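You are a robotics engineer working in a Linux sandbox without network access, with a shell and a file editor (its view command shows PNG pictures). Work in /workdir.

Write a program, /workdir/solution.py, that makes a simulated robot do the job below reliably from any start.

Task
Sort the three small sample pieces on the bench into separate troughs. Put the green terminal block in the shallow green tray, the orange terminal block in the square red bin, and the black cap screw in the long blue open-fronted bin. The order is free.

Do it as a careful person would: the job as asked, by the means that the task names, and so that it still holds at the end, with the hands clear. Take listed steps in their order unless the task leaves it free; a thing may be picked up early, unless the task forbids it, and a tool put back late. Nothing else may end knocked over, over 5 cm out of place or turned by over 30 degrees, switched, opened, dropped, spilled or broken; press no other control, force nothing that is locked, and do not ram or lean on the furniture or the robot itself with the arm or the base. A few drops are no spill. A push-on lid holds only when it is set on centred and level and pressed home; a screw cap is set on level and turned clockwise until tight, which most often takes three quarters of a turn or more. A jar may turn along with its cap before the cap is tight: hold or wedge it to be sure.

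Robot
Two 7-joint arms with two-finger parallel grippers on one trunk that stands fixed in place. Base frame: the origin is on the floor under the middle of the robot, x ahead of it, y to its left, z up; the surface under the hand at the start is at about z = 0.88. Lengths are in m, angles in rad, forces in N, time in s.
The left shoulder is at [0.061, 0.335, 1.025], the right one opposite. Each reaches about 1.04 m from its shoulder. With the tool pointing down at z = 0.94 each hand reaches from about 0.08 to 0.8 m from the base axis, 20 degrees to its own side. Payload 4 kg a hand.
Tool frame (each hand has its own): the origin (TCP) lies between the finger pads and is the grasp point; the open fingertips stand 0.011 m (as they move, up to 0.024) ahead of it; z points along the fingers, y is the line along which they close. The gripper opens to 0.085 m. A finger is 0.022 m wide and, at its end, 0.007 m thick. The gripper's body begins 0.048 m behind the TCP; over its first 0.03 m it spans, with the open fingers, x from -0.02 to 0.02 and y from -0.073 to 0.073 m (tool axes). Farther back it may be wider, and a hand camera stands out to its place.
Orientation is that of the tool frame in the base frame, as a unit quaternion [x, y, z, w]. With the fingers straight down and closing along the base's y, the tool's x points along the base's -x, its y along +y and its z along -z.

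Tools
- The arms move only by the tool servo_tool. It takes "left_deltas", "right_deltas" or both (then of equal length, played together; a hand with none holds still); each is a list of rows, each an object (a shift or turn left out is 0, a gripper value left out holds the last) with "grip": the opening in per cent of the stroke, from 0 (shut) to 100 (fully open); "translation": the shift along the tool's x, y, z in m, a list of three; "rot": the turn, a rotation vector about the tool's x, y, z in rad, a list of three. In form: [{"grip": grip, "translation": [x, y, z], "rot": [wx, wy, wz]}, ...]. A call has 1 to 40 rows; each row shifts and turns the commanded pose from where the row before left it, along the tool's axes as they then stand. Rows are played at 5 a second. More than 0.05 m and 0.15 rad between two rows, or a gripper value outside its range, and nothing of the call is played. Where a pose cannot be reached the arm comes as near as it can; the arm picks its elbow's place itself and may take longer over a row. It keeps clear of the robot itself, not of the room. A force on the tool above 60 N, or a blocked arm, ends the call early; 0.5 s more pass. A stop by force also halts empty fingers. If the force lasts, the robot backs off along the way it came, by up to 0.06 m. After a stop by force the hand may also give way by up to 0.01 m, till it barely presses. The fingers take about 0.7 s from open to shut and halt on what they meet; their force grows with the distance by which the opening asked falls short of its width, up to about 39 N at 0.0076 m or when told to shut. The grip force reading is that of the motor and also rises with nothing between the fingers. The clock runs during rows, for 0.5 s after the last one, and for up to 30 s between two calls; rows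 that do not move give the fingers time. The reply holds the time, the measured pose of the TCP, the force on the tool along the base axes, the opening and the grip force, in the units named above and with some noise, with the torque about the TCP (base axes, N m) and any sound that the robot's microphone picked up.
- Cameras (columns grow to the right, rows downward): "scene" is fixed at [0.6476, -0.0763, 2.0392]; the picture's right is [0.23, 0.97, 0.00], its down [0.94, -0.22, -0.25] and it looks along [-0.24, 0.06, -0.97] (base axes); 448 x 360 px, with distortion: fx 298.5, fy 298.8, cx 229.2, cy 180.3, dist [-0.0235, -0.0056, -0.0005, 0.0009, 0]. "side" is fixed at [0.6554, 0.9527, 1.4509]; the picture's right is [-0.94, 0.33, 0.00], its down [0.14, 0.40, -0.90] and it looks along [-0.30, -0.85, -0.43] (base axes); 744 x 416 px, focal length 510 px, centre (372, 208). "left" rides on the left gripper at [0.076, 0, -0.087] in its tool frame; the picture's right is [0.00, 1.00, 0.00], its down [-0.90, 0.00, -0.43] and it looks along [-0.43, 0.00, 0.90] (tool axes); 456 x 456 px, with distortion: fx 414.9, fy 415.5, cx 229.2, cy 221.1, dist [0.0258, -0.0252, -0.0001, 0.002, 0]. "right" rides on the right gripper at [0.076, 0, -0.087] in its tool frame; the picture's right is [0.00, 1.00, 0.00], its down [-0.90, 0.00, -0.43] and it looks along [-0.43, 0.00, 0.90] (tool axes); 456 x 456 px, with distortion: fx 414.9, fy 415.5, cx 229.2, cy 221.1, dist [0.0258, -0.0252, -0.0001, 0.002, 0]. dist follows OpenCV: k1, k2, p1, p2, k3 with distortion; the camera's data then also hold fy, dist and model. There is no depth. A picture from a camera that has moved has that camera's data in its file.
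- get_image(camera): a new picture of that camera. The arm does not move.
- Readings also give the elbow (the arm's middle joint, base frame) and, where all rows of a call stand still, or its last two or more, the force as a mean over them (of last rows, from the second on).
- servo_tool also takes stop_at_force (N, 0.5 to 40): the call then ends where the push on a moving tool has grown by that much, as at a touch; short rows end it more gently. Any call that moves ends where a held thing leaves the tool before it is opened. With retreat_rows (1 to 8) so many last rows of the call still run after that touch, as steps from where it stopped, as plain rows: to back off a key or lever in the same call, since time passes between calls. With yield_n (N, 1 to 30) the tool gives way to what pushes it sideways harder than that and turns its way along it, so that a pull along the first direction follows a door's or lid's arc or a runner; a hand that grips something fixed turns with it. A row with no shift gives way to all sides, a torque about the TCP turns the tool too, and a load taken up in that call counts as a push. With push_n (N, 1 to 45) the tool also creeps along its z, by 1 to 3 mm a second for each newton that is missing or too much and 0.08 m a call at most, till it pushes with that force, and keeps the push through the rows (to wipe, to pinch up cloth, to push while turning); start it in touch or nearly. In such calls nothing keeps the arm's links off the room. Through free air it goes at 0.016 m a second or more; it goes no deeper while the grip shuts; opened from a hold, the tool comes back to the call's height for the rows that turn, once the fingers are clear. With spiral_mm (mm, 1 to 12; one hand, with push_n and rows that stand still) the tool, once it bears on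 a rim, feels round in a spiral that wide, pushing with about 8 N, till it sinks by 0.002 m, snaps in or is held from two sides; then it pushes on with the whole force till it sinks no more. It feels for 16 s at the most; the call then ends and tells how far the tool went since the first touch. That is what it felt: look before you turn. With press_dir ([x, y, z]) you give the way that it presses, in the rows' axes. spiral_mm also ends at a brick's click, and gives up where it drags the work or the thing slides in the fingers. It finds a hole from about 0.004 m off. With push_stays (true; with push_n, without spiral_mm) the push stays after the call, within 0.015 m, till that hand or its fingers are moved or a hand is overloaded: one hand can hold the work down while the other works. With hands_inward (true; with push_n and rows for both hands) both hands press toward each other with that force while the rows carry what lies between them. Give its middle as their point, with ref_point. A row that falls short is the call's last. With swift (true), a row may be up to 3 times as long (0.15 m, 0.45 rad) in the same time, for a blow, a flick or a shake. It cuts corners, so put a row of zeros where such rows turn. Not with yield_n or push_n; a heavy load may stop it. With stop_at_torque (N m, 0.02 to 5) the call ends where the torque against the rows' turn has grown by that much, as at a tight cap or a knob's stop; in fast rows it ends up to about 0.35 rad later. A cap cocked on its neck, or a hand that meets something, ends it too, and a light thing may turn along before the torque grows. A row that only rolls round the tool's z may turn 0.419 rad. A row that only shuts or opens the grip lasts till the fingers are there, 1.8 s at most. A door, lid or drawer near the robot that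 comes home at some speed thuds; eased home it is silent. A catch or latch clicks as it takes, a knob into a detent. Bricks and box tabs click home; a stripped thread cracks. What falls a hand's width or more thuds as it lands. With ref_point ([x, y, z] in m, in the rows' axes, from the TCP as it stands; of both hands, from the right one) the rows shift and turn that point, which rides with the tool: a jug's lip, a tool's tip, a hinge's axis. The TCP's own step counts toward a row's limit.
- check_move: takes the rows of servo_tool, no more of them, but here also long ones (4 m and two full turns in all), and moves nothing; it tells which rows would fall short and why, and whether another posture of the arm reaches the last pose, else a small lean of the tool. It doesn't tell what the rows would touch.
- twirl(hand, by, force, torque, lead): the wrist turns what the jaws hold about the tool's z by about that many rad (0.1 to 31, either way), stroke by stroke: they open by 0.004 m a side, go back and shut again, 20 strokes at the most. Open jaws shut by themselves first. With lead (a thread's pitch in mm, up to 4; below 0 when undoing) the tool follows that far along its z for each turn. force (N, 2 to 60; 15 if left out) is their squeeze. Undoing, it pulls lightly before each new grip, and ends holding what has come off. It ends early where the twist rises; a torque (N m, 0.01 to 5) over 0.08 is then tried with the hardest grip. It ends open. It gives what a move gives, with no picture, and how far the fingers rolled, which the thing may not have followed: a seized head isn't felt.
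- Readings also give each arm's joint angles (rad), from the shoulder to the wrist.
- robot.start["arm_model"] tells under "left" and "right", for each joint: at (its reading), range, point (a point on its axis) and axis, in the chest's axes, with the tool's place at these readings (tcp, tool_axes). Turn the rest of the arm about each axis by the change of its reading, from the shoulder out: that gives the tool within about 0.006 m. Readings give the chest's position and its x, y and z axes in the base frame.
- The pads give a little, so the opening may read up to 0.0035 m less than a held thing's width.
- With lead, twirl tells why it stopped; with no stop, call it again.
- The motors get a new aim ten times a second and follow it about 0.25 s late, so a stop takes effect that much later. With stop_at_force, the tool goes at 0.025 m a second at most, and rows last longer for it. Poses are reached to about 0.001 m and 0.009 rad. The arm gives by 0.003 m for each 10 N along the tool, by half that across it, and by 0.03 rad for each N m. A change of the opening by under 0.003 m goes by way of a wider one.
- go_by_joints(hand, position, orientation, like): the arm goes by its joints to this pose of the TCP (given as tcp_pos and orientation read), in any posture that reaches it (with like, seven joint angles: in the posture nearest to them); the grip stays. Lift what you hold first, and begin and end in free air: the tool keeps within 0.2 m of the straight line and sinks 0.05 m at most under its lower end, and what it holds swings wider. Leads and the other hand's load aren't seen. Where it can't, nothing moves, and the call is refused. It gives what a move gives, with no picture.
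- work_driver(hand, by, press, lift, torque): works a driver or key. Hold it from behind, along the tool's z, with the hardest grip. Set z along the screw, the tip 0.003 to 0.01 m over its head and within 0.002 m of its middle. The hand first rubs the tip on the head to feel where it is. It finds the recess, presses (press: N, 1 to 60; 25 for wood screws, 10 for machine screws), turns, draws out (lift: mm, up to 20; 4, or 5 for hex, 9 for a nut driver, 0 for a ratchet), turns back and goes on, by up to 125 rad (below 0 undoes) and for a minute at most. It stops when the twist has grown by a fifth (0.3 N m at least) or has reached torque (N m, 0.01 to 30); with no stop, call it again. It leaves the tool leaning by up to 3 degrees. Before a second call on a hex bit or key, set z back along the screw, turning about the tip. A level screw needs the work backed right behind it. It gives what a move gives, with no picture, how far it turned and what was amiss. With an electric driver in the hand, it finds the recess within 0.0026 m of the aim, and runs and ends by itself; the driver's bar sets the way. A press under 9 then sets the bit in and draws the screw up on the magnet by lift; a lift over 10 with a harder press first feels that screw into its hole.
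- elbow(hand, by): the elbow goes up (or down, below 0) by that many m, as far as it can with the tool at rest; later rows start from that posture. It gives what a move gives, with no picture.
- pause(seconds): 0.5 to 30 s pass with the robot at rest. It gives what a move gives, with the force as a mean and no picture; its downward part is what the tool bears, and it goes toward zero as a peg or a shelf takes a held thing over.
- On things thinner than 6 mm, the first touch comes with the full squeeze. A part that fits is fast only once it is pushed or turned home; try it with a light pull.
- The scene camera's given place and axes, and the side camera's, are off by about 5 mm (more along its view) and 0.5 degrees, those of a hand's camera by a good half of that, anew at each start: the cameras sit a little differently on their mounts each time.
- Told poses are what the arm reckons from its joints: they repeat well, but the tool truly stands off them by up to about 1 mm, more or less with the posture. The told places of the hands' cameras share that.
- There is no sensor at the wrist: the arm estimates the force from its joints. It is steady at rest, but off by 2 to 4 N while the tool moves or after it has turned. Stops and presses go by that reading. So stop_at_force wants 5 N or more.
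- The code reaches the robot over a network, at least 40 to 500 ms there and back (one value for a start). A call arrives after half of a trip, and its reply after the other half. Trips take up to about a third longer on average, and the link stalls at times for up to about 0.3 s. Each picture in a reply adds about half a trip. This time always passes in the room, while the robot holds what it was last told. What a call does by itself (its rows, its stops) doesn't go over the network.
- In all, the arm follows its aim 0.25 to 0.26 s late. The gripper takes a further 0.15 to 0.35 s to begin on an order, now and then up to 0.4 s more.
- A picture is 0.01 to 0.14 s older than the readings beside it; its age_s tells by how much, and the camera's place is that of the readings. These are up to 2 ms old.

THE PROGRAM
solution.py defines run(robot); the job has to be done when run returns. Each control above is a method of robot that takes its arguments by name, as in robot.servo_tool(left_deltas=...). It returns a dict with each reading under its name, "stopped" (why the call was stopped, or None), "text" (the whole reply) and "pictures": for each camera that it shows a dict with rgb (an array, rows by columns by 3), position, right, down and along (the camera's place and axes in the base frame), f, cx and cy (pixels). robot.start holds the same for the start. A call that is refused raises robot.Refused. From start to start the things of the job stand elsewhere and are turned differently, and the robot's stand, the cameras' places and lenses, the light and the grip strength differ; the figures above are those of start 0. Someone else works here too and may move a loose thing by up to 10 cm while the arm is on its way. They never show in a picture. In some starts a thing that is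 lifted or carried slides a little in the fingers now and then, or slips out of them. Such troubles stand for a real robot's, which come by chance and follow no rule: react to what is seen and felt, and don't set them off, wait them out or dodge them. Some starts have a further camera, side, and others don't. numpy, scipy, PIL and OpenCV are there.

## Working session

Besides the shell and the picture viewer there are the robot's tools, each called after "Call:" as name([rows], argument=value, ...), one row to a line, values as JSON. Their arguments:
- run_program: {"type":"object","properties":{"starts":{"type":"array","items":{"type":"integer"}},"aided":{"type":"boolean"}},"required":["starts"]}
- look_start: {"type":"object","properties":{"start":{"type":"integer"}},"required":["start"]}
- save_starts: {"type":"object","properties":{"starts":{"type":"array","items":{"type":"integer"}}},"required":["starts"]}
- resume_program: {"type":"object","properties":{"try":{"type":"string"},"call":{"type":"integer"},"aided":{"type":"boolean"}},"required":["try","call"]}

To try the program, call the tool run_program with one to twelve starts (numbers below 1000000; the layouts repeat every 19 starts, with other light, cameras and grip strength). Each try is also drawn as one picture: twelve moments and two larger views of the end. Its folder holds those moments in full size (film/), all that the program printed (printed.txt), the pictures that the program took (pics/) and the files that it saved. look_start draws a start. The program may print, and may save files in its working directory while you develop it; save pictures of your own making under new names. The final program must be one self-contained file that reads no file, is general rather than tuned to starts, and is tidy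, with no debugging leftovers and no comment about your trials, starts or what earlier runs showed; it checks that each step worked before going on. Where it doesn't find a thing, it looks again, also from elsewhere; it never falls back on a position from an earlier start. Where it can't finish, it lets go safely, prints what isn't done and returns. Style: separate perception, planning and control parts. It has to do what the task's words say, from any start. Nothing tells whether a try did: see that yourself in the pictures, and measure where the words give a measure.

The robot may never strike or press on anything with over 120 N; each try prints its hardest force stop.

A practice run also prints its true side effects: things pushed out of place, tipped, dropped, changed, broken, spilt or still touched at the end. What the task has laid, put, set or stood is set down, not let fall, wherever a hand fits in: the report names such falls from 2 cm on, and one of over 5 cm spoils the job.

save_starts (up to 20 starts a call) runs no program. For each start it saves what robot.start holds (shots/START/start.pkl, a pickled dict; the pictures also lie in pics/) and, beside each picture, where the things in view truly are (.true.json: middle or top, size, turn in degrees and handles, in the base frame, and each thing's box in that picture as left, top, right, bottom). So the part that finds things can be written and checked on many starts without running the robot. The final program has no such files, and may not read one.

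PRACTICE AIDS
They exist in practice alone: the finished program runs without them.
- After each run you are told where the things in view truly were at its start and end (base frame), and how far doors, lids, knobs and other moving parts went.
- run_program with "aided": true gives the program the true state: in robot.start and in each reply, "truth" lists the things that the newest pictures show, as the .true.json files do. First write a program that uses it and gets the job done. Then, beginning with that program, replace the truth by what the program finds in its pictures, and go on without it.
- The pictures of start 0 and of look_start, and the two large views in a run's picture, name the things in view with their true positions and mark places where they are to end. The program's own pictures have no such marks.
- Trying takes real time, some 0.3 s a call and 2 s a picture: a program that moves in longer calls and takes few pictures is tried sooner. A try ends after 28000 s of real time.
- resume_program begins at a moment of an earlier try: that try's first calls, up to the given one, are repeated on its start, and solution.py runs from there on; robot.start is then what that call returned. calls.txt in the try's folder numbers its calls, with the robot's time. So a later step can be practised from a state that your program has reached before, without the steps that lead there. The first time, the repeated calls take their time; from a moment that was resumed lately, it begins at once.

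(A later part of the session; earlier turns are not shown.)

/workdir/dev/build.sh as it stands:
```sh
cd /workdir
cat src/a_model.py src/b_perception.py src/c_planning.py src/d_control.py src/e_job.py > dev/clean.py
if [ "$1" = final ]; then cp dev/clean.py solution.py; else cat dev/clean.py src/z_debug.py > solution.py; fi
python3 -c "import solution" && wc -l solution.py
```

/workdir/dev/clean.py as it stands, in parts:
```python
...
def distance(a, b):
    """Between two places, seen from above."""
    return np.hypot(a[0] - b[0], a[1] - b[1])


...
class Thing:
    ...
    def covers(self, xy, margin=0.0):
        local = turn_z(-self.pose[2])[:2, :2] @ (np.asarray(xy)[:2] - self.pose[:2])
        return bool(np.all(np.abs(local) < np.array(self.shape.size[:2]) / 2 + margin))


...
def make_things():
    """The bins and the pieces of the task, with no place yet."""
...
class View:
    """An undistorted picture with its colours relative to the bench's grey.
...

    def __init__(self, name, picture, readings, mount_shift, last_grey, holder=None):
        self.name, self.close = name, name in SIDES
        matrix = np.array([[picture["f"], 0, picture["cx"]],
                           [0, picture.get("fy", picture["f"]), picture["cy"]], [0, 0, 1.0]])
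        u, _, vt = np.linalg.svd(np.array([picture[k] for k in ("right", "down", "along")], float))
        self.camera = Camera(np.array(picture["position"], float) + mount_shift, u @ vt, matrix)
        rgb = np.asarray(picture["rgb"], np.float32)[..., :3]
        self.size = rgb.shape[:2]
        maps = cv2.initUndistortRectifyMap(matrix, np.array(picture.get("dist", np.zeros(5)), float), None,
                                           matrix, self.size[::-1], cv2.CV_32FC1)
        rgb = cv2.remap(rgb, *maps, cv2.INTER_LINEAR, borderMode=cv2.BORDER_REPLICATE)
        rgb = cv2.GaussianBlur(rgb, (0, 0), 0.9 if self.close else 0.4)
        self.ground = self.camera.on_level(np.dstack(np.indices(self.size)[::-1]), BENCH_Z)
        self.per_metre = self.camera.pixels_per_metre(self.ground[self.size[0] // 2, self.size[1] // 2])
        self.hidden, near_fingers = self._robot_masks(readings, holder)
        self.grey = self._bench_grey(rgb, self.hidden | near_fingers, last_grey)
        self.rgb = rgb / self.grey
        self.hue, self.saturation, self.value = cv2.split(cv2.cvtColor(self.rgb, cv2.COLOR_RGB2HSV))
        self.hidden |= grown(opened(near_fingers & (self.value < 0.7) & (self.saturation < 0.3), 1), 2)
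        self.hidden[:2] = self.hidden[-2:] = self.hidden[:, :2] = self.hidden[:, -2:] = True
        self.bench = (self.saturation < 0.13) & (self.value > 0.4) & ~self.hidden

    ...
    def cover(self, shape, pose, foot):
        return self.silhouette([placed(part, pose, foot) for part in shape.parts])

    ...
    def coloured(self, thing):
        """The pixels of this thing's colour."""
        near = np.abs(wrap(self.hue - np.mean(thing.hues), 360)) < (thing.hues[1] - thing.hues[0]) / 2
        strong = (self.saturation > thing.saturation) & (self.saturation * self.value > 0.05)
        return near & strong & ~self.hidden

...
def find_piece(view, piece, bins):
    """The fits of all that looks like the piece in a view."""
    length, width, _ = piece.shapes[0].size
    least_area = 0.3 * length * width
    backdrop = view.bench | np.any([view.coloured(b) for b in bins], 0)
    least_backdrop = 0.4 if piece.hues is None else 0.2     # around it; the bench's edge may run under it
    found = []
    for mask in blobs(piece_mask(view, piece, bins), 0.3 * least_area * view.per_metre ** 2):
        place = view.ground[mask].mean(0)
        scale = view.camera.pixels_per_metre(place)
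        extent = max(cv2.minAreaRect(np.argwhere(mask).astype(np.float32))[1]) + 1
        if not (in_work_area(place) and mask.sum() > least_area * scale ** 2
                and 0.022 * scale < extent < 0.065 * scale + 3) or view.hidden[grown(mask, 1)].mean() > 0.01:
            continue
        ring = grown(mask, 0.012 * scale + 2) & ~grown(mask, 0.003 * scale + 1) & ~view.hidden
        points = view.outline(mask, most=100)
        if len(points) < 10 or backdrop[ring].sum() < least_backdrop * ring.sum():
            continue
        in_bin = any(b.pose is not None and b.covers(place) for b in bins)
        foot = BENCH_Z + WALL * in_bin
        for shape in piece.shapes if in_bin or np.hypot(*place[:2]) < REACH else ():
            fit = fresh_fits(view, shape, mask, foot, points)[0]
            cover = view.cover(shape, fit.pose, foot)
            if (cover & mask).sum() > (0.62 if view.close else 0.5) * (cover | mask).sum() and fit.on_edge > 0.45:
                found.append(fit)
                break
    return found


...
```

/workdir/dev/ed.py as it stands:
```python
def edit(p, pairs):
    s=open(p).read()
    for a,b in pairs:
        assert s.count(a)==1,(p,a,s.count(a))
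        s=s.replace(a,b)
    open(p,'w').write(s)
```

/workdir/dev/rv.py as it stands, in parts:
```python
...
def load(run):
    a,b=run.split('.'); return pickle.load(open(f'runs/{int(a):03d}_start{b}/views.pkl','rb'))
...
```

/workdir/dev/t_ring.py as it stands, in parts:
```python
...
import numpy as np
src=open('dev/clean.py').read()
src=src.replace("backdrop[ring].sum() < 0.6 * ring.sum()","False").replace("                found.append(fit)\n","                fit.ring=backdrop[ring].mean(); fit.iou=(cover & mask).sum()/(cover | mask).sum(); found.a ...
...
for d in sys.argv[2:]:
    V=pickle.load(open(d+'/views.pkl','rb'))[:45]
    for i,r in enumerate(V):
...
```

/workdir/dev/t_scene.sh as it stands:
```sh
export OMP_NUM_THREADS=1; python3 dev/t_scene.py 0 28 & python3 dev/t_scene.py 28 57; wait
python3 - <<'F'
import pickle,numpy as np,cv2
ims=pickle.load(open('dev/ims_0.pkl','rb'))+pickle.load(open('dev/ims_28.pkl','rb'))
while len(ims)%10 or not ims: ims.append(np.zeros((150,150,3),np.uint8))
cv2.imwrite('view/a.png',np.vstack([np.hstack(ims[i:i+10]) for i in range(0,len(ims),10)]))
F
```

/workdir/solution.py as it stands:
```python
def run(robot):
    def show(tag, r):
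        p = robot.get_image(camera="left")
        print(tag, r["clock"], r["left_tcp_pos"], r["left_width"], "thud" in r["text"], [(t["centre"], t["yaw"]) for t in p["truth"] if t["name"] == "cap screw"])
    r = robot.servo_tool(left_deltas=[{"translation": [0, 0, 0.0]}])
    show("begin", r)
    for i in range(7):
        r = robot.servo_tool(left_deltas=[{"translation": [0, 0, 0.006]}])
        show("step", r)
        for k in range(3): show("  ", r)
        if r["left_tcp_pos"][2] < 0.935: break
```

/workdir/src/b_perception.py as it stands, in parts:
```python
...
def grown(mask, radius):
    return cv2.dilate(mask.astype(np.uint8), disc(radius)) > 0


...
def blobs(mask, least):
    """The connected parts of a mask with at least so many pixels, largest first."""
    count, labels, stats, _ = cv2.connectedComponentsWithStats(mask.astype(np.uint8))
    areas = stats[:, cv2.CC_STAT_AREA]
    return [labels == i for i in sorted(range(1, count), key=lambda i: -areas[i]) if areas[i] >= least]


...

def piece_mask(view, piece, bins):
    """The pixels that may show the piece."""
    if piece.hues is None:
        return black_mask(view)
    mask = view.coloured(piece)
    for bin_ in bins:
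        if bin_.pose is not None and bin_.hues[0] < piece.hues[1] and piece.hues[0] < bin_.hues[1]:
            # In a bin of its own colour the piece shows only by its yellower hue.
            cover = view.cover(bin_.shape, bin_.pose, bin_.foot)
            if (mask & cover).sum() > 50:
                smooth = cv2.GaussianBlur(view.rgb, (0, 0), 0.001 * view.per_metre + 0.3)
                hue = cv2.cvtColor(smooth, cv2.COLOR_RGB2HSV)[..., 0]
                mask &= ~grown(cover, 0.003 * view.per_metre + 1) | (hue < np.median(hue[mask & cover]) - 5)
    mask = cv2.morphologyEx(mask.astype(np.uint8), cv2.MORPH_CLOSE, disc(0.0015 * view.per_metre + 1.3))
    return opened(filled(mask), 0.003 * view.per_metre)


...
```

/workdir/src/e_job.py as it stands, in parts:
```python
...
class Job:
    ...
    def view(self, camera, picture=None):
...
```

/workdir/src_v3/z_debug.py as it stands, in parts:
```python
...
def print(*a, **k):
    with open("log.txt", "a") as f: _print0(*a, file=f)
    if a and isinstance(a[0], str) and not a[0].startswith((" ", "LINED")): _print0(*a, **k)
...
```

Call:
resume_program(try="017_start230", call=69, aided=true)

```text
start 230: the program ran to its end; ended at 118 s after 32 calls; force stops 0; side effects: screw on the floor; picture: runs/019_start230/film.png
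truly, at the start (base frame, m): terminal block middle [0.439, 0.027, 0.893], turned 92.0 degrees; green pass tray middle [0.612, 0.038, 0.902], turned -87.0 degrees; terminal block middle [0.422, -0.183, 0.893], turned -9.0 degrees; red reject bin middle [0.585, -0.321, 0.92], turned 177.0 degrees; cap screw middle [0.397, -0.112, 0.886], turned 37.0 degrees; screw bin middle [0.568, 0.456, 0.942], turned 168.0 degrees
truly, at the end (base frame, m): terminal block middle [0.611, 0.036, 0.897], turned 93.0 degrees; green pass tray middle [0.612, 0.038, 0.902], turned -87.0 degrees; terminal block middle [0.585, -0.322, 0.897], turned -3.0 degrees; red reject bin middle [0.585, -0.321, 0.92], turned 177.0 degrees; cap screw middle [0.344, -0.194, 0.006], turned -30.0 degrees; screw bin middle [0.568, 0.456, 0.942], turned 168.0 degrees; top drawer middle [0.602, -0.105, 0.676], slid to 0.0 (shut 0.0, open 0.42)
truly, parts that move: top drawer slides from 0 (shut) to 420 (open) mm: 0 at the start, 0 to 0 on the way, 0 at the end
begin 110.9 [0.3966, -0.1101, 0.9693] 0.0432 False [([0.397, -0.112, 0.886], 37.0)]
step 111.8 [0.3968, -0.1105, 0.9633] 0.0432 False [([0.397, -0.112, 0.886], 37.0)]
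   111.8 [0.3968, -0.1105, 0.9633] 0.0432 False [([0.397, -0.112, 0.886], 37.0)]
   111.8 [0.3968, -0.1105, 0.9633] 0.0432 False [([0.397, -0.112, 0.886], 37.0)]
   111.8 [0.3968, -0.1105, 0.9633] 0.0432 False [([0.397, -0.112, 0.886], 37.0)]
step 113.1 [0.3966, -0.1104, 0.9569] 0.0432 False [([0.397, -0.112, 0.886], 37.0)]
   113.1 [0.3966, -0.1104, 0.9569] 0.0432 False [([0.397, -0.112, 0.886], 37.0)]
   113.1 [0.3966, -0.1104, 0.9569] 0.0432 False [([0.397, -0.112, 0.886], 37.0)]
   113.1 [0.3966, -0.1104, 0.9569] 0.0432 False [([0.397, -0.112, 0.886], 37.0)]
step 114.3 [0.3968, -0.1108, 0.9508] 0.0432 False [([0.397, -0.112, 0.886], 37.0)]
   114.3 [0.3968, -0.1108, 0.9508] 0.0432 False [([0.397, -0.112, 0.886], 37.0)]
   114.3 [0.3968, -0.1108, 0.9508] 0.0432 False [([0.397, -0.112, 0.886], 37.0)]
   114.3 [0.3968, -0.1108, 0.9508] 0.0432 False [([0.397, -0.112, 0.886], 37.0)]
step 115.5 [0.3965, -0.1104, 0.9452] 0.0432 False [([0.381, -0.145, 0.886], 107.0)]
   115.5 [0.3965, -0.1104, 0.9452] 0.0432 False [([0.366, -0.163, 0.883], 123.0)]
   115.5 [0.3965, -0.1104, 0.9452] 0.0432 False [([0.346, -0.194, 0.797], -78.0)]
   115.5 [0.3965, -0.1104, 0.9452] 0.0432 False [([0.347, -0.195, 0.736], -65.0)]
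step 116.7 [0.3964, -0.1107, 0.9392] 0.0432 True [([0.351, -0.198, 0.025], -30.0)]
   116.7 [0.3964, -0.1107, 0.9392] 0.0432 True [([0.351, -0.198, 0.015], -30.0)]
   116.7 [0.3964, -0.1107, 0.9392] 0.0432 True [([0.349, -0.197, 0.011], -30.0)]
   116.7 [0.3964, -0.1107, 0.9392] 0.0432 True [([0.344, -0.195, 0.006], -30.0)]
step 117.8 [0.3966, -0.1107, 0.9331] 0.0432 False [([0.344, -0.194, 0.006], -30.0)]
   117.8 [0.3966, -0.1107, 0.9331] 0.0432 False [([0.344, -0.194, 0.006], -30.0)]
   117.8 [0.3966, -0.1107, 0.9331] 0.0432 False [([0.344, -0.194, 0.006], -30.0)]
   117.8 [0.3966, -0.1107, 0.9331] 0.0432 False [([0.344, -0.194, 0.006], -30.0)]
```

```bash
cd /workdir; sh dev/build.sh; python3 dev/rv.py 12.209:18 11.126:9 12.211:22 2>&1 | tail -3
```

```text
1588 solution.py
```

View /workdir/view/a.png

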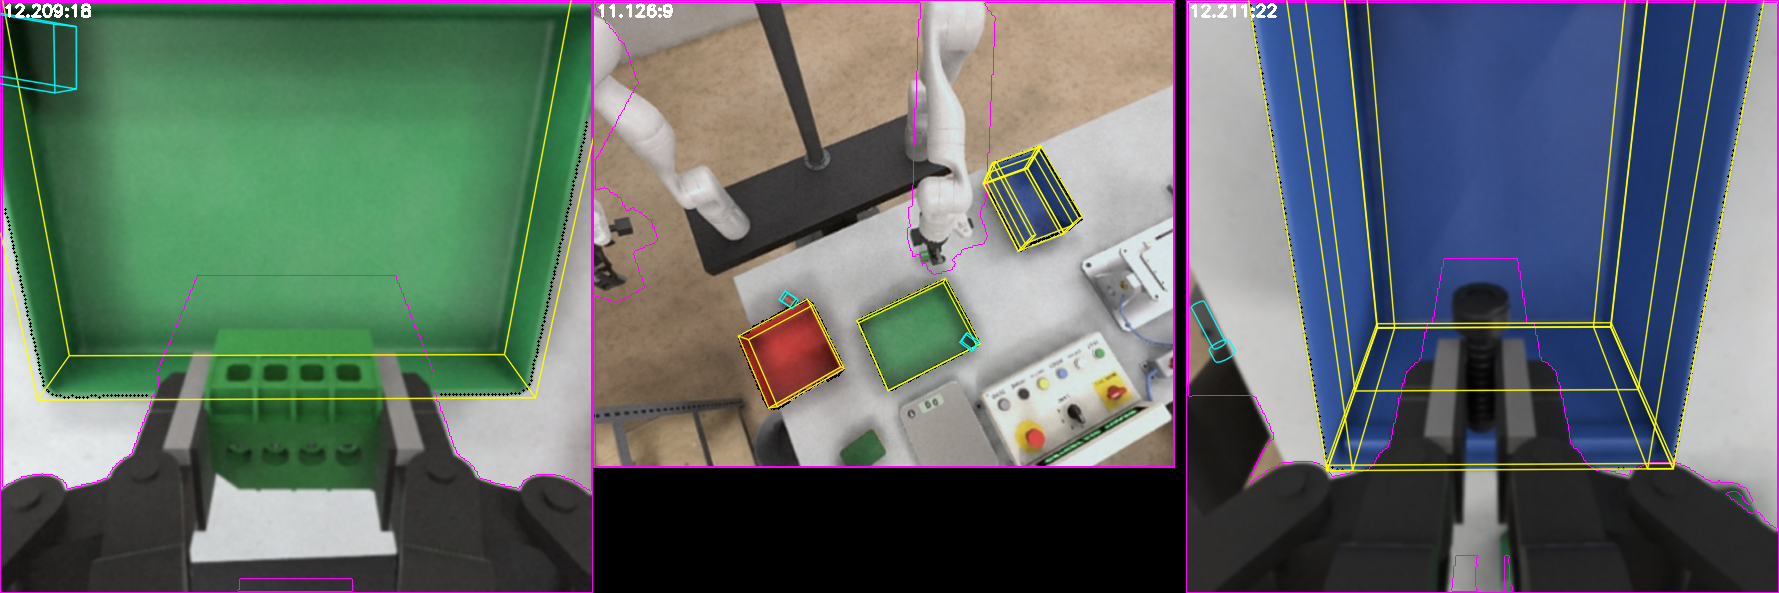

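```bash
cd /workdir; cat > dev/t_dark.py <<'E'
import sys,pickle,glob,os; sys.path.insert(0,'dev')
import numpy as np
src=open('dev/clean.py').read()
src=src.replace("                found.append(fit)\n","                fit.mask=mask; found.append(fit)\n")
import types; M=types.ModuleType('M'); sys.modules['M']=M; exec(src,M.__dict__)
NM={'green pass tray':0,'red reject bin':1,'screw bin':2}
out=[]
for d in sys.argv[2:]:
    if not os.path.exists(d+'/views.pkl'): continue
    V=pickle.load(open(d+'/views.pkl','rb'))[:45]
    for i,r in enumerate(V):
        bins,pieces=M.make_things()
        for t in r['truth'] or []:
            if t['name'] in NM: bins[NM[t['name']]].pose=np.array([*t['centre'][:2],np.radians(t['yaw']+90*(t['name']=='screw bin'))])
        if bins[0].pose is None: continue
        v=M.View(r['name'],r['picture'],r['readings'],*r['args'])
        p=pieces[0]; ts=[t['centre'] for t in r['truth'] if t['name']=='terminal block']
        tray=v.cover(bins[0].shape,bins[0].pose,.88)&v.coloured(p)
        for f in M.find_piece(v,p,bins):
            if bins[0].covers(f.pose,.02):
                out.append((d[5:],i,v.close,any(M.distance(f.pose,t)<.025 for t in ts),float(np.median(v.value[f.mask])/np.median(v.value[tray])),float(np.median(v.value[f.mask])),float(np.median(v.hue[f.mask])-np.median(v.hue[tray])),bool(bins[0].covers(f.pose,-.04))))
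pickle.dump(out,open(f'dev/dark_{sys.argv[1]}.pkl','wb'))
E
export OMP_NUM_THREADS=1; time (python3 dev/t_dark.py a runs/012_* runs/015_* runs/009_* & python3 dev/t_dark.py b runs/017_* runs/011_* runs/010_*; wait)
python3 - <<'E'
import pickle,numpy as np,collections
np.set_printoptions(precision=2,suppress=True)
L=pickle.load(open('dev/dark_a.pkl','rb'))+pickle.load(open('dev/dark_b.pkl','rb'))
G=collections.defaultdict(list)
for l in L: G[l[2],l[3],l[7]].append(l)
for k in sorted(G):
    g=G[k]; a=np.array([l[4:7] for l in g]); print('close,true,central',k,len(g),'ratio',np.percentile(a[:,0],[0,5,50,95,100]),'val',np.percentile(a[:,1],[0,50,100]),'dhue',np.percentile(a[:,2],[0,50,100]), sorted({l[0] for l in g})[:8] if not k[1] else '')
E
```

```text
close,true,central (False, False, False) 34 ratio [0.34 0.35 0.56 0.63 0.68] val [0.19 0.35 0.44] dhue [-8.01 -6.59 -2.52] ['010_start106', '010_start110', '011_start115', '011_start126', '012_start203', '012_start205', '012_start210', '015_start216']
close,true,central (False, True, False) 3 ratio [1.04 1.04 1.05 1.05 1.05] val [0.64 0.64 0.67] dhue [-9.77 -9.63 -9.24] 
close,true,central (False, True, True) 207 ratio [0.93 1.05 1.11 1.2  1.27] val [0.56 0.7  0.81] dhue [-10.46  -9.02  -7.65] 
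close,true,central (True, False, False) 1 ratio [0.43 0.43 0.43 0.43 0.43] val [0.29 0.29 0.29] dhue [-6.81 -6.81 -6.81] ['012_start209']
close,true,central (True, True, False) 1 ratio [1.07 1.07 1.07 1.07 1.07] val [0.67 0.67 0.67] dhue [-10.32 -10.32 -10.32] 
close,true,central (True, True, True) 84 ratio [0.62 0.87 1.17 1.3  1.34] val [0.38 0.78 1.01] dhue [-11.12 -10.06  -6.91] 
real	0m53.200s
user	1m36.381s
sys	0m2.937s
```

```bash
cd /workdir; python3 - <<'E'
import sys; sys.path.insert(0,'dev')
from ed import edit
edit('src/b_perception.py', [('''def piece_mask(view, piece, bins):
    """The pixels that may show the piece."""
''','''def stands_out(view, bin_pixels):
    """Where a piece shows in a bin of its own colour: yellower than the bin, and not as dark as a shaded corner."""
    smooth = cv2.GaussianBlur(view.rgb, (0, 0), 0.001 * view.per_metre + 0.3)
    hue = cv2.cvtColor(smooth, cv2.COLOR_RGB2HSV)[..., 0]
    mask = hue < np.median(hue[bin_pixels]) - 5
    for blob in blobs(mask & bin_pixels, (0.008 * view.per_metre) ** 2):
        if np.median(view.value[blob]) < 0.7 * np.median(view.value[bin_pixels]):
            mask &= ~blob
    return mask


def piece_mask(view, piece, bins):
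    """The pixels that may show the piece."""
'''),('''            # In a bin of its own colour the piece shows only by its yellower hue.
            cover = view.cover(bin_.shape, bin_.pose, bin_.foot)
            if (mask & cover).sum() > 50:
                smooth = cv2.GaussianBlur(view.rgb, (0, 0), 0.001 * view.per_metre + 0.3)
                hue = cv2.cvtColor(smooth, cv2.COLOR_RGB2HSV)[..., 0]
                mask &= ~grown(cover, 0.003 * view.per_metre + 1) | (hue < np.median(hue[mask & cover]) - 5)
''','''            cover = view.cover(bin_.shape, bin_.pose, bin_.foot)
            if (mask & cover).sum() > 50:
                mask &= ~grown(cover, 0.003 * view.per_metre + 1) | stands_out(view, mask & cover)
''')])
E
sh dev/build.sh; export OMP_NUM_THREADS=1; time (python3 dev/t_dark.py a runs/012_* runs/015_* runs/009_* & python3 dev/t_dark.py b runs/017_* runs/011_* runs/010_*; wait)
python3 - <<'E'
import pickle,numpy as np,collections
np.set_printoptions(precision=2,suppress=True)
L=pickle.load(open('dev/dark_a.pkl','rb'))+pickle.load(open('dev/dark_b.pkl','rb'))
G=collections.defaultdict(list)
for l in L: G[l[2],l[3],l[7]].append(l)
for k in sorted(G):
    g=G[k]; a=np.array([l[4:7] for l in g]); print('close,true,central',k,len(g),'ratio',np.percentile(a[:,0],[0,5,50,95,100]), sorted({l[:2] for l in g})[:8] if not k[1] else '')
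E
sh dev/t_scene.sh 2>&1 | tail -12 | cut -c1-200
```

```text
1596 solution.py
close,true,central (False, False, False) 1 ratio [0.6 0.6 0.6 0.6 0.6] [('010_start110', 39)]
close,true,central (False, True, False) 3 ratio [1.04 1.04 1.05 1.05 1.05] 
close,true,central (False, True, True) 207 ratio [0.93 1.05 1.11 1.2  1.27] 
close,true,central (True, True, False) 1 ratio [1.07 1.07 1.07 1.07 1.07] 
close,true,central (True, True, True) 83 ratio [0.74 0.92 1.18 1.3  1.34] 
22 false black cap screw [ 0.32 -0.09]
50 OFF blue bin [ 8.45 21.03 -0.03]
real	0m56.165s
user	1m46.028s
sys	0m2.765s
```

```bash
cd /workdir && sh dev/build.sh final && wc -l solution.py && awk 'length>120' solution.py | wc -l && python3 -c "import solution; print('ok')" && cat solution.py | head -420
```

```text
1528 solution.py
1528 solution.py
0
ok
"""Sort two terminal blocks and a cap screw into their bins.

The file has five parts:
  models      shapes of the things, of the hand and of the arm
  perception  finds the things by fitting their shapes to coloured outlines
  planning    picks hand, grasp and release so that the hand clears every wall
  control     turns poses into rows, with guarded moves and grip checks
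  job         look, pick, look, set down, check; again until all is sorted

Lengths are in m and angles in rad (hues in degrees), in the base frame.
"""
from contextlib import suppress
from dataclasses import dataclass, field, replace
from itertools import islice, product

import cv2
import numpy as np
from scipy.optimize import least_squares
from scipy.spatial.transform import Rotation, Slerp

# =============================================================================
# Models
# =============================================================================

BENCH_Z = 0.88
WORK_AREA = ((0.24, 0.86), (-0.62, 0.72))   # x and y range in which things are sought
REACH = 0.8                                 # of the hands, from the base axis
WALL = 0.003                                # thickness of a bin's walls and floor
STROKE = 0.085
SIDES = ("left", "right")
UP = np.array([0.0, 0.0, 1.0])
FINGERS_DOWN = np.diag([-1.0, 1.0, -1.0])


def turn(vector):
    return Rotation.from_rotvec(vector).as_matrix()


def turn_z(angle):
    c, s = np.cos(angle), np.sin(angle)
    return np.array([[c, -s, 0.0], [s, c, 0.0], [0.0, 0.0, 1.0]])


def wrap(angle, period=2 * np.pi):
    return (angle + period / 2) % period - period / 2


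def distance(a, b):
    """Between two places, seen from above."""
    return np.hypot(a[0] - b[0], a[1] - b[1])


def corners(xs, ys, zs):
    return np.array(list(product(xs, ys, zs)), float)


def box(length, width, height):
    return corners((-length / 2, length / 2), (-width / 2, width / 2), (0.0, height))


def rod(radius, start, end):
    """Corners of a round rod between two points (x, z) of the x-z plane."""
    angles = np.linspace(0, 2 * np.pi, 12, endpoint=False)
    return np.array([(x, radius * np.cos(a), z + radius * np.sin(a))
                     for x, z in (start, end) for a in angles])


@dataclass(frozen=True)
class Hold:
    """A way to grip a resting piece, in the piece's own frame."""
    yaw: float          # of the tool; at 0 the fingers close along the piece's y
    spot: tuple         # x and y of the middle of the pads
    span: float         # of the piece between the open fingers
    width: float        # of the piece once the fingers have shut and turned it square
    cost: float


def holds_across(size, yaw, width, cost, middle, asides):
    """Holds across one side of a piece: square at its middle, and for tight places off centre and askew."""
    area = corners(np.linspace(-size[0] / 2, size[0] / 2, 21), np.linspace(-size[1] / 2, size[1] / 2, 15), (0.0,))
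    holds = []
    for aside, askew in product((0.0, *asides), (0.0, -0.39, 0.39, -0.78, 0.78)[:3 if yaw else 5]):
        spot = turn_z(yaw) @ (middle + aside, 0.0, 0.0)
        local = (area - spot) @ turn_z(yaw + askew)
        span = 2 * np.abs(local[np.abs(local[:, 0]) < 0.015, 1]).max()
        risk = 50 * abs(aside) + 1.5 * abs(askew) + 600 * abs(aside * askew)
        holds.append(Hold(yaw + askew, tuple(spot[:2]), span, width, cost + risk))
    return tuple(holds)


@dataclass(frozen=True, eq=False)
class Shape:
    """A thing as it rests: convex parts over the origin, and ways to grip it."""
    size: tuple
    parts: tuple
    period: float               # the least turn after which it looks the same
    holds: tuple = ()
    tip_height: float = 0.0     # of the fingertips over the support, at a grasp
    ledge: float = 0.0          # how far the rim of a bin may stand in at either end

    @property
    def thin(self):
        return self.size[2] < 0.02

    def could_measure(self, width):
        """Whether fingers that shut on this shape could stop at this width."""
        widths = [hold.width for hold in self.holds]
        return min(widths) - 0.004 < width < max(widths) + 0.01


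def box_shape(size, **more):
    period = np.pi / 2 if abs(size[0] - size[1]) < 0.002 else np.pi
    return Shape(size, (box(*size),), period, **more)


def open_fronted_shape(facing):
    """The blue bin, with its low front wall toward its own +x (facing 1) or -x (facing -1)."""
    length, width, height = size = (0.231, 0.149, 0.124)
    front, side = facing * length / 2, width / 2
    parts = [box(length, width, 0.067), corners((-front, -front + facing * WALL), (-side, side), (0.0, height))]
    parts += [corners((-front, front), (sign * side, sign * (side - 0.011)), (0.0, height)) for sign in (-1, 1)]
    return Shape(size, tuple(parts), np.pi, ledge=0.021)


def block_shape(size, tip_height):
    holds = (holds_across(size, 0.0, size[1], 0.0, 0.0, (-size[0] / 4, size[0] / 4))
             + holds_across(size, np.pi / 2, size[0], 40 * (size[0] - size[1]), 0.0, (-size[1] / 4, size[1] / 4)))
    return box_shape(size, holds=holds, tip_height=tip_height)


def screw_shape():
    """The cap screw on its side, with its head toward its own +x."""
    size = (0.037, 0.013, 0.013)
    shank, head = rod(0.004, (-0.0185, 0.004), (0.0105, 0.0065)), rod(0.0065, (0.0105, 0.0065), (0.0185, 0.0072))
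    holds = (holds_across(size, 0.0, 0.008, 0.0, -0.005, (-0.007, 0.014))
             + holds_across(size, np.pi / 2, size[0], 1.5, 0.0, (-0.005, 0.005, -0.01, 0.01)))
    return Shape(size, (shank, head), 2 * np.pi, holds, tip_height=0.001)


LYING_BLOCK = block_shape((0.037, 0.027, 0.026), 0.004)
UPENDED_BLOCK = block_shape((0.027, 0.026, 0.037), 0.008)
LYING_SCREW = screw_shape()


@dataclass(eq=False)
class Thing:
    """A bin or a piece, and what is known of its place."""
    name: str
    hues: tuple | None              # None for a black thing
    shapes: tuple                   # the ways in which it may rest, likeliest first
    goal: "Thing | None" = None     # the bin that a piece belongs in
    saturation: float = 0.22        # the least that counts as its colour
    pose: np.ndarray | None = None  # x, y, yaw; None while the place is unknown
    foot: float = BENCH_Z           # height of what it rests on
    sharp: bool = False             # the pose was measured by a hand's camera
    spread: float = np.inf          # how far off the latest view may have left its place
    sorted: bool = False            # a piece that is known to lie in its bin
    failures: int = 0               # setbacks with a piece so far
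    shape: Shape = field(init=False)

    def __post_init__(self):
        self.shape = self.shapes[0]

    @property
    def top(self):
        return self.foot + self.shape.size[2]

    @property
    def middle(self):
        return np.array([*self.pose[:2], (self.foot + self.top) / 2])

    def to_base(self, points):
        return placed(points, self.pose, self.foot)

    def covers(self, xy, margin=0.0):
        local = turn_z(-self.pose[2])[:2, :2] @ (np.asarray(xy)[:2] - self.pose[:2])
        return bool(np.all(np.abs(local) < np.array(self.shape.size[:2]) / 2 + margin))


def placed(points, pose, foot):
    return np.asarray(points, float) @ turn_z(pose[2]).T + (pose[0], pose[1], foot)


def make_things():
    """The bins and the pieces of the task, with no place yet."""
    tray = Thing("green tray", (118, 155), (box_shape((0.259, 0.189, 0.044)),))
    red = Thing("red bin", (-15, 8.5), (box_shape((0.189, 0.189, 0.079)),))
    blue = Thing("blue bin", (208, 240), (open_fronted_shape(1), open_fronted_shape(-1)))
    pieces = [Thing("green terminal block", (105, 145), (LYING_BLOCK, UPENDED_BLOCK), tray),
              Thing("orange terminal block", (9.5, 22), (LYING_BLOCK, UPENDED_BLOCK), red, 0.33),
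              Thing("black cap screw", None, (LYING_SCREW,), blue)]
    return [tray, red, blue], pieces


@dataclass(frozen=True, eq=False)
class Pose:
    """Place and axes (as columns) of a tool frame."""
    position: np.ndarray
    axes: np.ndarray

    @property
    def yaw(self):
        """Turn about the vertical away from FINGERS_DOWN, with the lean taken out."""
        m = self.axes @ FINGERS_DOWN
        return np.arctan2(m[1, 0] - m[0, 1], m[0, 0] + m[1, 1])

    @property
    def lean(self):
        """Rotation vector that leans the tool from pointing straight down."""
        return Rotation.from_matrix(self.axes @ FINGERS_DOWN @ turn_z(-self.yaw)).as_rotvec()

    def to_base(self, points):
        return np.asarray(points) @ self.axes.T + self.position

    def shifted(self, by):
        return Pose(self.position + by, self.axes)


def tool_axes(yaw, lean=(0.0, 0.0, 0.0)):
    return turn(lean) @ turn_z(yaw) @ FINGERS_DOWN


def finger_swing(width):
    """Angle of the gripper's links from the tool's z at this opening."""
    return np.arcsin((width / 2 - 0.0057) / 0.0575)


def tip_reach(width):
    """How far the fingertips stand ahead of the TCP at this opening."""
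    return 0.0575 * np.cos(finger_swing(width)) - 0.0326


def finger_boxes(width):
    """A finger and its links as rows (x0, x1, y0, y1, z0, z1) in the tool frame; mirror them in y."""
    pad, tip = width / 2, tip_reach(width)
    drive = 0.699 - finger_swing(width)
    corner = pad + 0.031
    knuckle = 0.0381 + 0.0315 * np.cos(drive) + 0.0041 * np.sin(drive)
    links = [(-0.0135, 0.0135, pad, max(corner, corner + (knuckle - corner) * share), tip - 0.107, tip - back)
             for share, back in ((0.25, 0.044), (0.5, 0.062), (0.75, 0.073), (1.0, 0.084))]
    return np.array([(-0.011, 0.011, pad, pad + 0.008, tip - 0.04, tip),
                     (-0.0135, 0.0135, pad, pad + 0.014, tip - 0.05, tip - 0.032),
                     (-0.020, 0.020, pad, pad + 0.021, tip - 0.10, tip - 0.038), *links])


BODY_BOXES = np.array([(-0.020, 0.020, 0.0, 0.040, -0.080, -0.048),     # palm
                       (-0.039, 0.039, 0.0, 0.044, -0.140, -0.078),     # housing
                       (-0.057, 0.000, 0.0, 0.018, -0.125, -0.080),     # box on the housing
                       (0.000, 0.100, 0.0, 0.016, -0.125, -0.079),      # camera on its stalk
                       (-0.048, 0.085, 0.0, 0.048, -0.170, -0.138)])    # wrist


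def hand_boxes(width):
    """The room that the hand takes, with that between its fingers."""
    fingers = finger_boxes(width)
    fingers[:, 2] = 0.0
    return np.vstack([fingers, BODY_BOXES])


def held_box(width):
    """Room for a piece between the fingers, as a row like those of the hand."""
    tip = tip_reach(width)
    return np.array([(-0.024, 0.024, 0.0, width / 2 + 0.003, tip - 0.03, tip + 0.006)])


UPPER_ARM, FOREARM, WRIST_TO_TCP = 0.4208, 0.3143, 0.3095


# =============================================================================
# Perception
# =============================================================================

class Camera:
    """A pinhole camera; axes holds the picture's right, down and along as rows."""

    def __init__(self, position, axes, matrix):
        self.position, self.axes, self.matrix = position, axes, matrix

    def depth(self, points):
        return (np.asarray(points) - self.position) @ self.axes[2]

    def project(self, points):
        seen = (np.asarray(points) - self.position) @ self.axes.T @ self.matrix.T
        return seen[..., :2] / np.maximum(seen[..., 2:], 0.01)

    def on_level(self, pixels, z):
        """Where the rays of these pixels meet the level plane at z."""
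        pixels = np.asarray(pixels, float)
        rays = np.concatenate([pixels, np.ones_like(pixels[..., :1])], -1)
        rays = rays @ np.linalg.inv(self.matrix).T @ self.axes
        return self.position + rays * (z - self.position[2]) / np.minimum(rays[..., 2:], -1e-3)

    def pixels_per_metre(self, point):
        return self.matrix[0, 0] / max(self.depth(point), 0.03)

    def advanced(self, by):
        return Camera(self.position + by * self.axes[2], self.axes, self.matrix)


def disc(radius):
    size = 2 * max(int(round(radius)), 1) + 1
    return cv2.getStructuringElement(cv2.MORPH_ELLIPSE, (size, size))


def grown(mask, radius):
    return cv2.dilate(mask.astype(np.uint8), disc(radius)) > 0


def opened(mask, radius):
    return cv2.morphologyEx(mask.astype(np.uint8), cv2.MORPH_OPEN, disc(radius)) > 0


def filled(mask):
    contours, _ = cv2.findContours(mask.astype(np.uint8), cv2.RETR_EXTERNAL, cv2.CHAIN_APPROX_SIMPLE)
    return cv2.drawContours(np.zeros(mask.shape, np.uint8), contours, -1, 1, cv2.FILLED) > 0


def blobs(mask, least):
    """The connected parts of a mask with at least so many pixels, largest first."""
    count, labels, stats, _ = cv2.connectedComponentsWithStats(mask.astype(np.uint8))
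    areas = stats[:, cv2.CC_STAT_AREA]
    return [labels == i for i in sorted(range(1, count), key=lambda i: -areas[i]) if areas[i] >= least]


def in_work_area(points):
    (x0, x1), (y0, y1) = WORK_AREA
    x, y = points[..., 0], points[..., 1]
    return (x > x0) & (x < x1) & (y > y0) & (y < y1)


class View:
    """An undistorted picture with its colours relative to the bench's grey.

    mount_shift corrects the camera's told place, last_grey stands in where no
    bench shows, and holder names the hand that holds a piece, if any.
    """

    def __init__(self, name, picture, readings, mount_shift, last_grey, holder=None):
        self.name, self.close = name, name in SIDES
        matrix = np.array([[picture["f"], 0, picture["cx"]],
                           [0, picture.get("fy", picture["f"]), picture["cy"]], [0, 0, 1.0]])
        u, _, vt = np.linalg.svd(np.array([picture[k] for k in ("right", "down", "along")], float))
        self.camera = Camera(np.array(picture["position"], float) + mount_shift, u @ vt, matrix)
        rgb = np.asarray(picture["rgb"], np.float32)[..., :3]
        self.size = rgb.shape[:2]
        maps = cv2.initUndistortRectifyMap(matrix, np.array(picture.get("dist", np.zeros(5)), float), None,
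                                           matrix, self.size[::-1], cv2.CV_32FC1)
        rgb = cv2.remap(rgb, *maps, cv2.INTER_LINEAR, borderMode=cv2.BORDER_REPLICATE)
        rgb = cv2.GaussianBlur(rgb, (0, 0), 0.9 if self.close else 0.4)
        self.ground = self.camera.on_level(np.dstack(np.indices(self.size)[::-1]), BENCH_Z)
        self.per_metre = self.camera.pixels_per_metre(self.ground[self.size[0] // 2, self.size[1] // 2])
        self.hidden, near_fingers = self._robot_masks(readings, holder)
        self.grey = self._bench_grey(rgb, self.hidden | near_fingers, last_grey)
        self.rgb = rgb / self.grey
        self.hue, self.saturation, self.value = cv2.split(cv2.cvtColor(self.rgb, cv2.COLOR_RGB2HSV))
        self.hidden |= grown(opened(near_fingers & (self.value < 0.7) & (self.saturation < 0.3), 1), 2)
        self.hidden[:2] = self.hidden[-2:] = self.hidden[:, :2] = self.hidden[:, -2:] = True
        self.bench = (self.saturation < 0.13) & (self.value > 0.4) & ~self.hidden

    def _bench_grey(self, rgb, covered, last_grey):
        bright, dull = rgb.max(2), rgb.min(2)
        usable = in_work_area(self.ground) & ~covered & (dull > 0.76 * bright) & (bright > 70)
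        if usable.mean() < 0.03:
            return last_grey
        level = np.percentile(bright[usable], 60)
        return np.median(rgb[usable & (np.abs(bright - level) <= 0.1 * level + 1)], 0).astype(np.float32)

    def _robot_masks(self, readings, holder):
        """The pixels behind the arms or a held piece, and those near this camera's own fingers."""
        covered, near_fingers = np.zeros(self.size, bool), np.zeros(self.size, bool)
        for side in SIDES:
            tool, width = measured_pose(readings, side), readings[side + "_width"]
            if side == holder:
                covered |= self._boxes_mask(tool, held_box(width), 0.002)
            if side == self.name:
                near_fingers = self._boxes_mask(tool, finger_boxes(width), 0.006)
                covered |= self._boxes_mask(tool, finger_boxes(width)[:1], 0.001)
                continue
            joints = (tool.to_base((0, 0, -0.17)), tool.to_base((0, 0, -WRIST_TO_TCP)),
                      np.array(readings[side + "_elbow"]))
            cube = corners(*[(-0.048, 0.048)] * 3)
            covered |= self.silhouette([np.vstack([a + cube, b + cube]) for a, b in zip(joints, joints[1:])])
            covered |= self._boxes_mask(tool, hand_boxes(width), 0.008)
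        return covered, near_fingers

    def _boxes_mask(self, tool, rows, margin):
        rows = rows + margin * np.array([-1, 1] * 3)
        return self.silhouette([tool.to_base(corners(row[:2], sign * row[2:4], row[4:]))
                                for row in rows for sign in (-1, 1)])

    def silhouette(self, parts):
        """The pixels that these convex bodies cover, if they are ahead of the camera."""
        mask = np.zeros(self.size, np.uint8)
        for part in parts:
            if self.camera.depth(part).min() > 0.01:
                hull = cv2.convexHull(np.round(self.camera.project(part) * 8).astype(np.int32))
                cv2.fillConvexPoly(mask, hull, 1, shift=3)
        return mask > 0

    def cover(self, shape, pose, foot):
        return self.silhouette([placed(part, pose, foot) for part in shape.parts])

    def share_in_sight(self, shape, pose, foot):
        """How much of a shape there would lie inside the picture and clear of the robot."""
        seen = self.camera.project(placed(np.vstack(shape.parts), pose, foot))
        whole = cv2.contourArea(cv2.convexHull(seen.astype(np.float32)))
        in_sight = self.silhouette([placed(np.vstack(shape.parts), pose, foot)]) & ~self.hidden
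        return in_sight.sum() / max(whole, 1.0)

    def coloured(self, thing):
        """The pixels of this thing's colour."""
        near = np.abs(wrap(self.hue - np.mean(thing.hues), 360)) < (thing.hues[1] - thing.hues[0]) / 2
        strong = (self.saturation > thing.saturation) & (self.saturation * self.value > 0.05)
        return near & strong & ~self.hidden

    def outline(self, mask, unsure=None, most=240):
        """Points on a mask's outer edge, but for those that border on what may hide it."""
        contours, _ = cv2.findContours(mask.astype(np.uint8), cv2.RETR_EXTERNAL, cv2.CHAIN_APPROX_NONE)
        points = np.vstack([c[:, 0] for c in contours])
        unsure = grown(self.hidden if unsure is None else self.hidden | unsure, 2)
```

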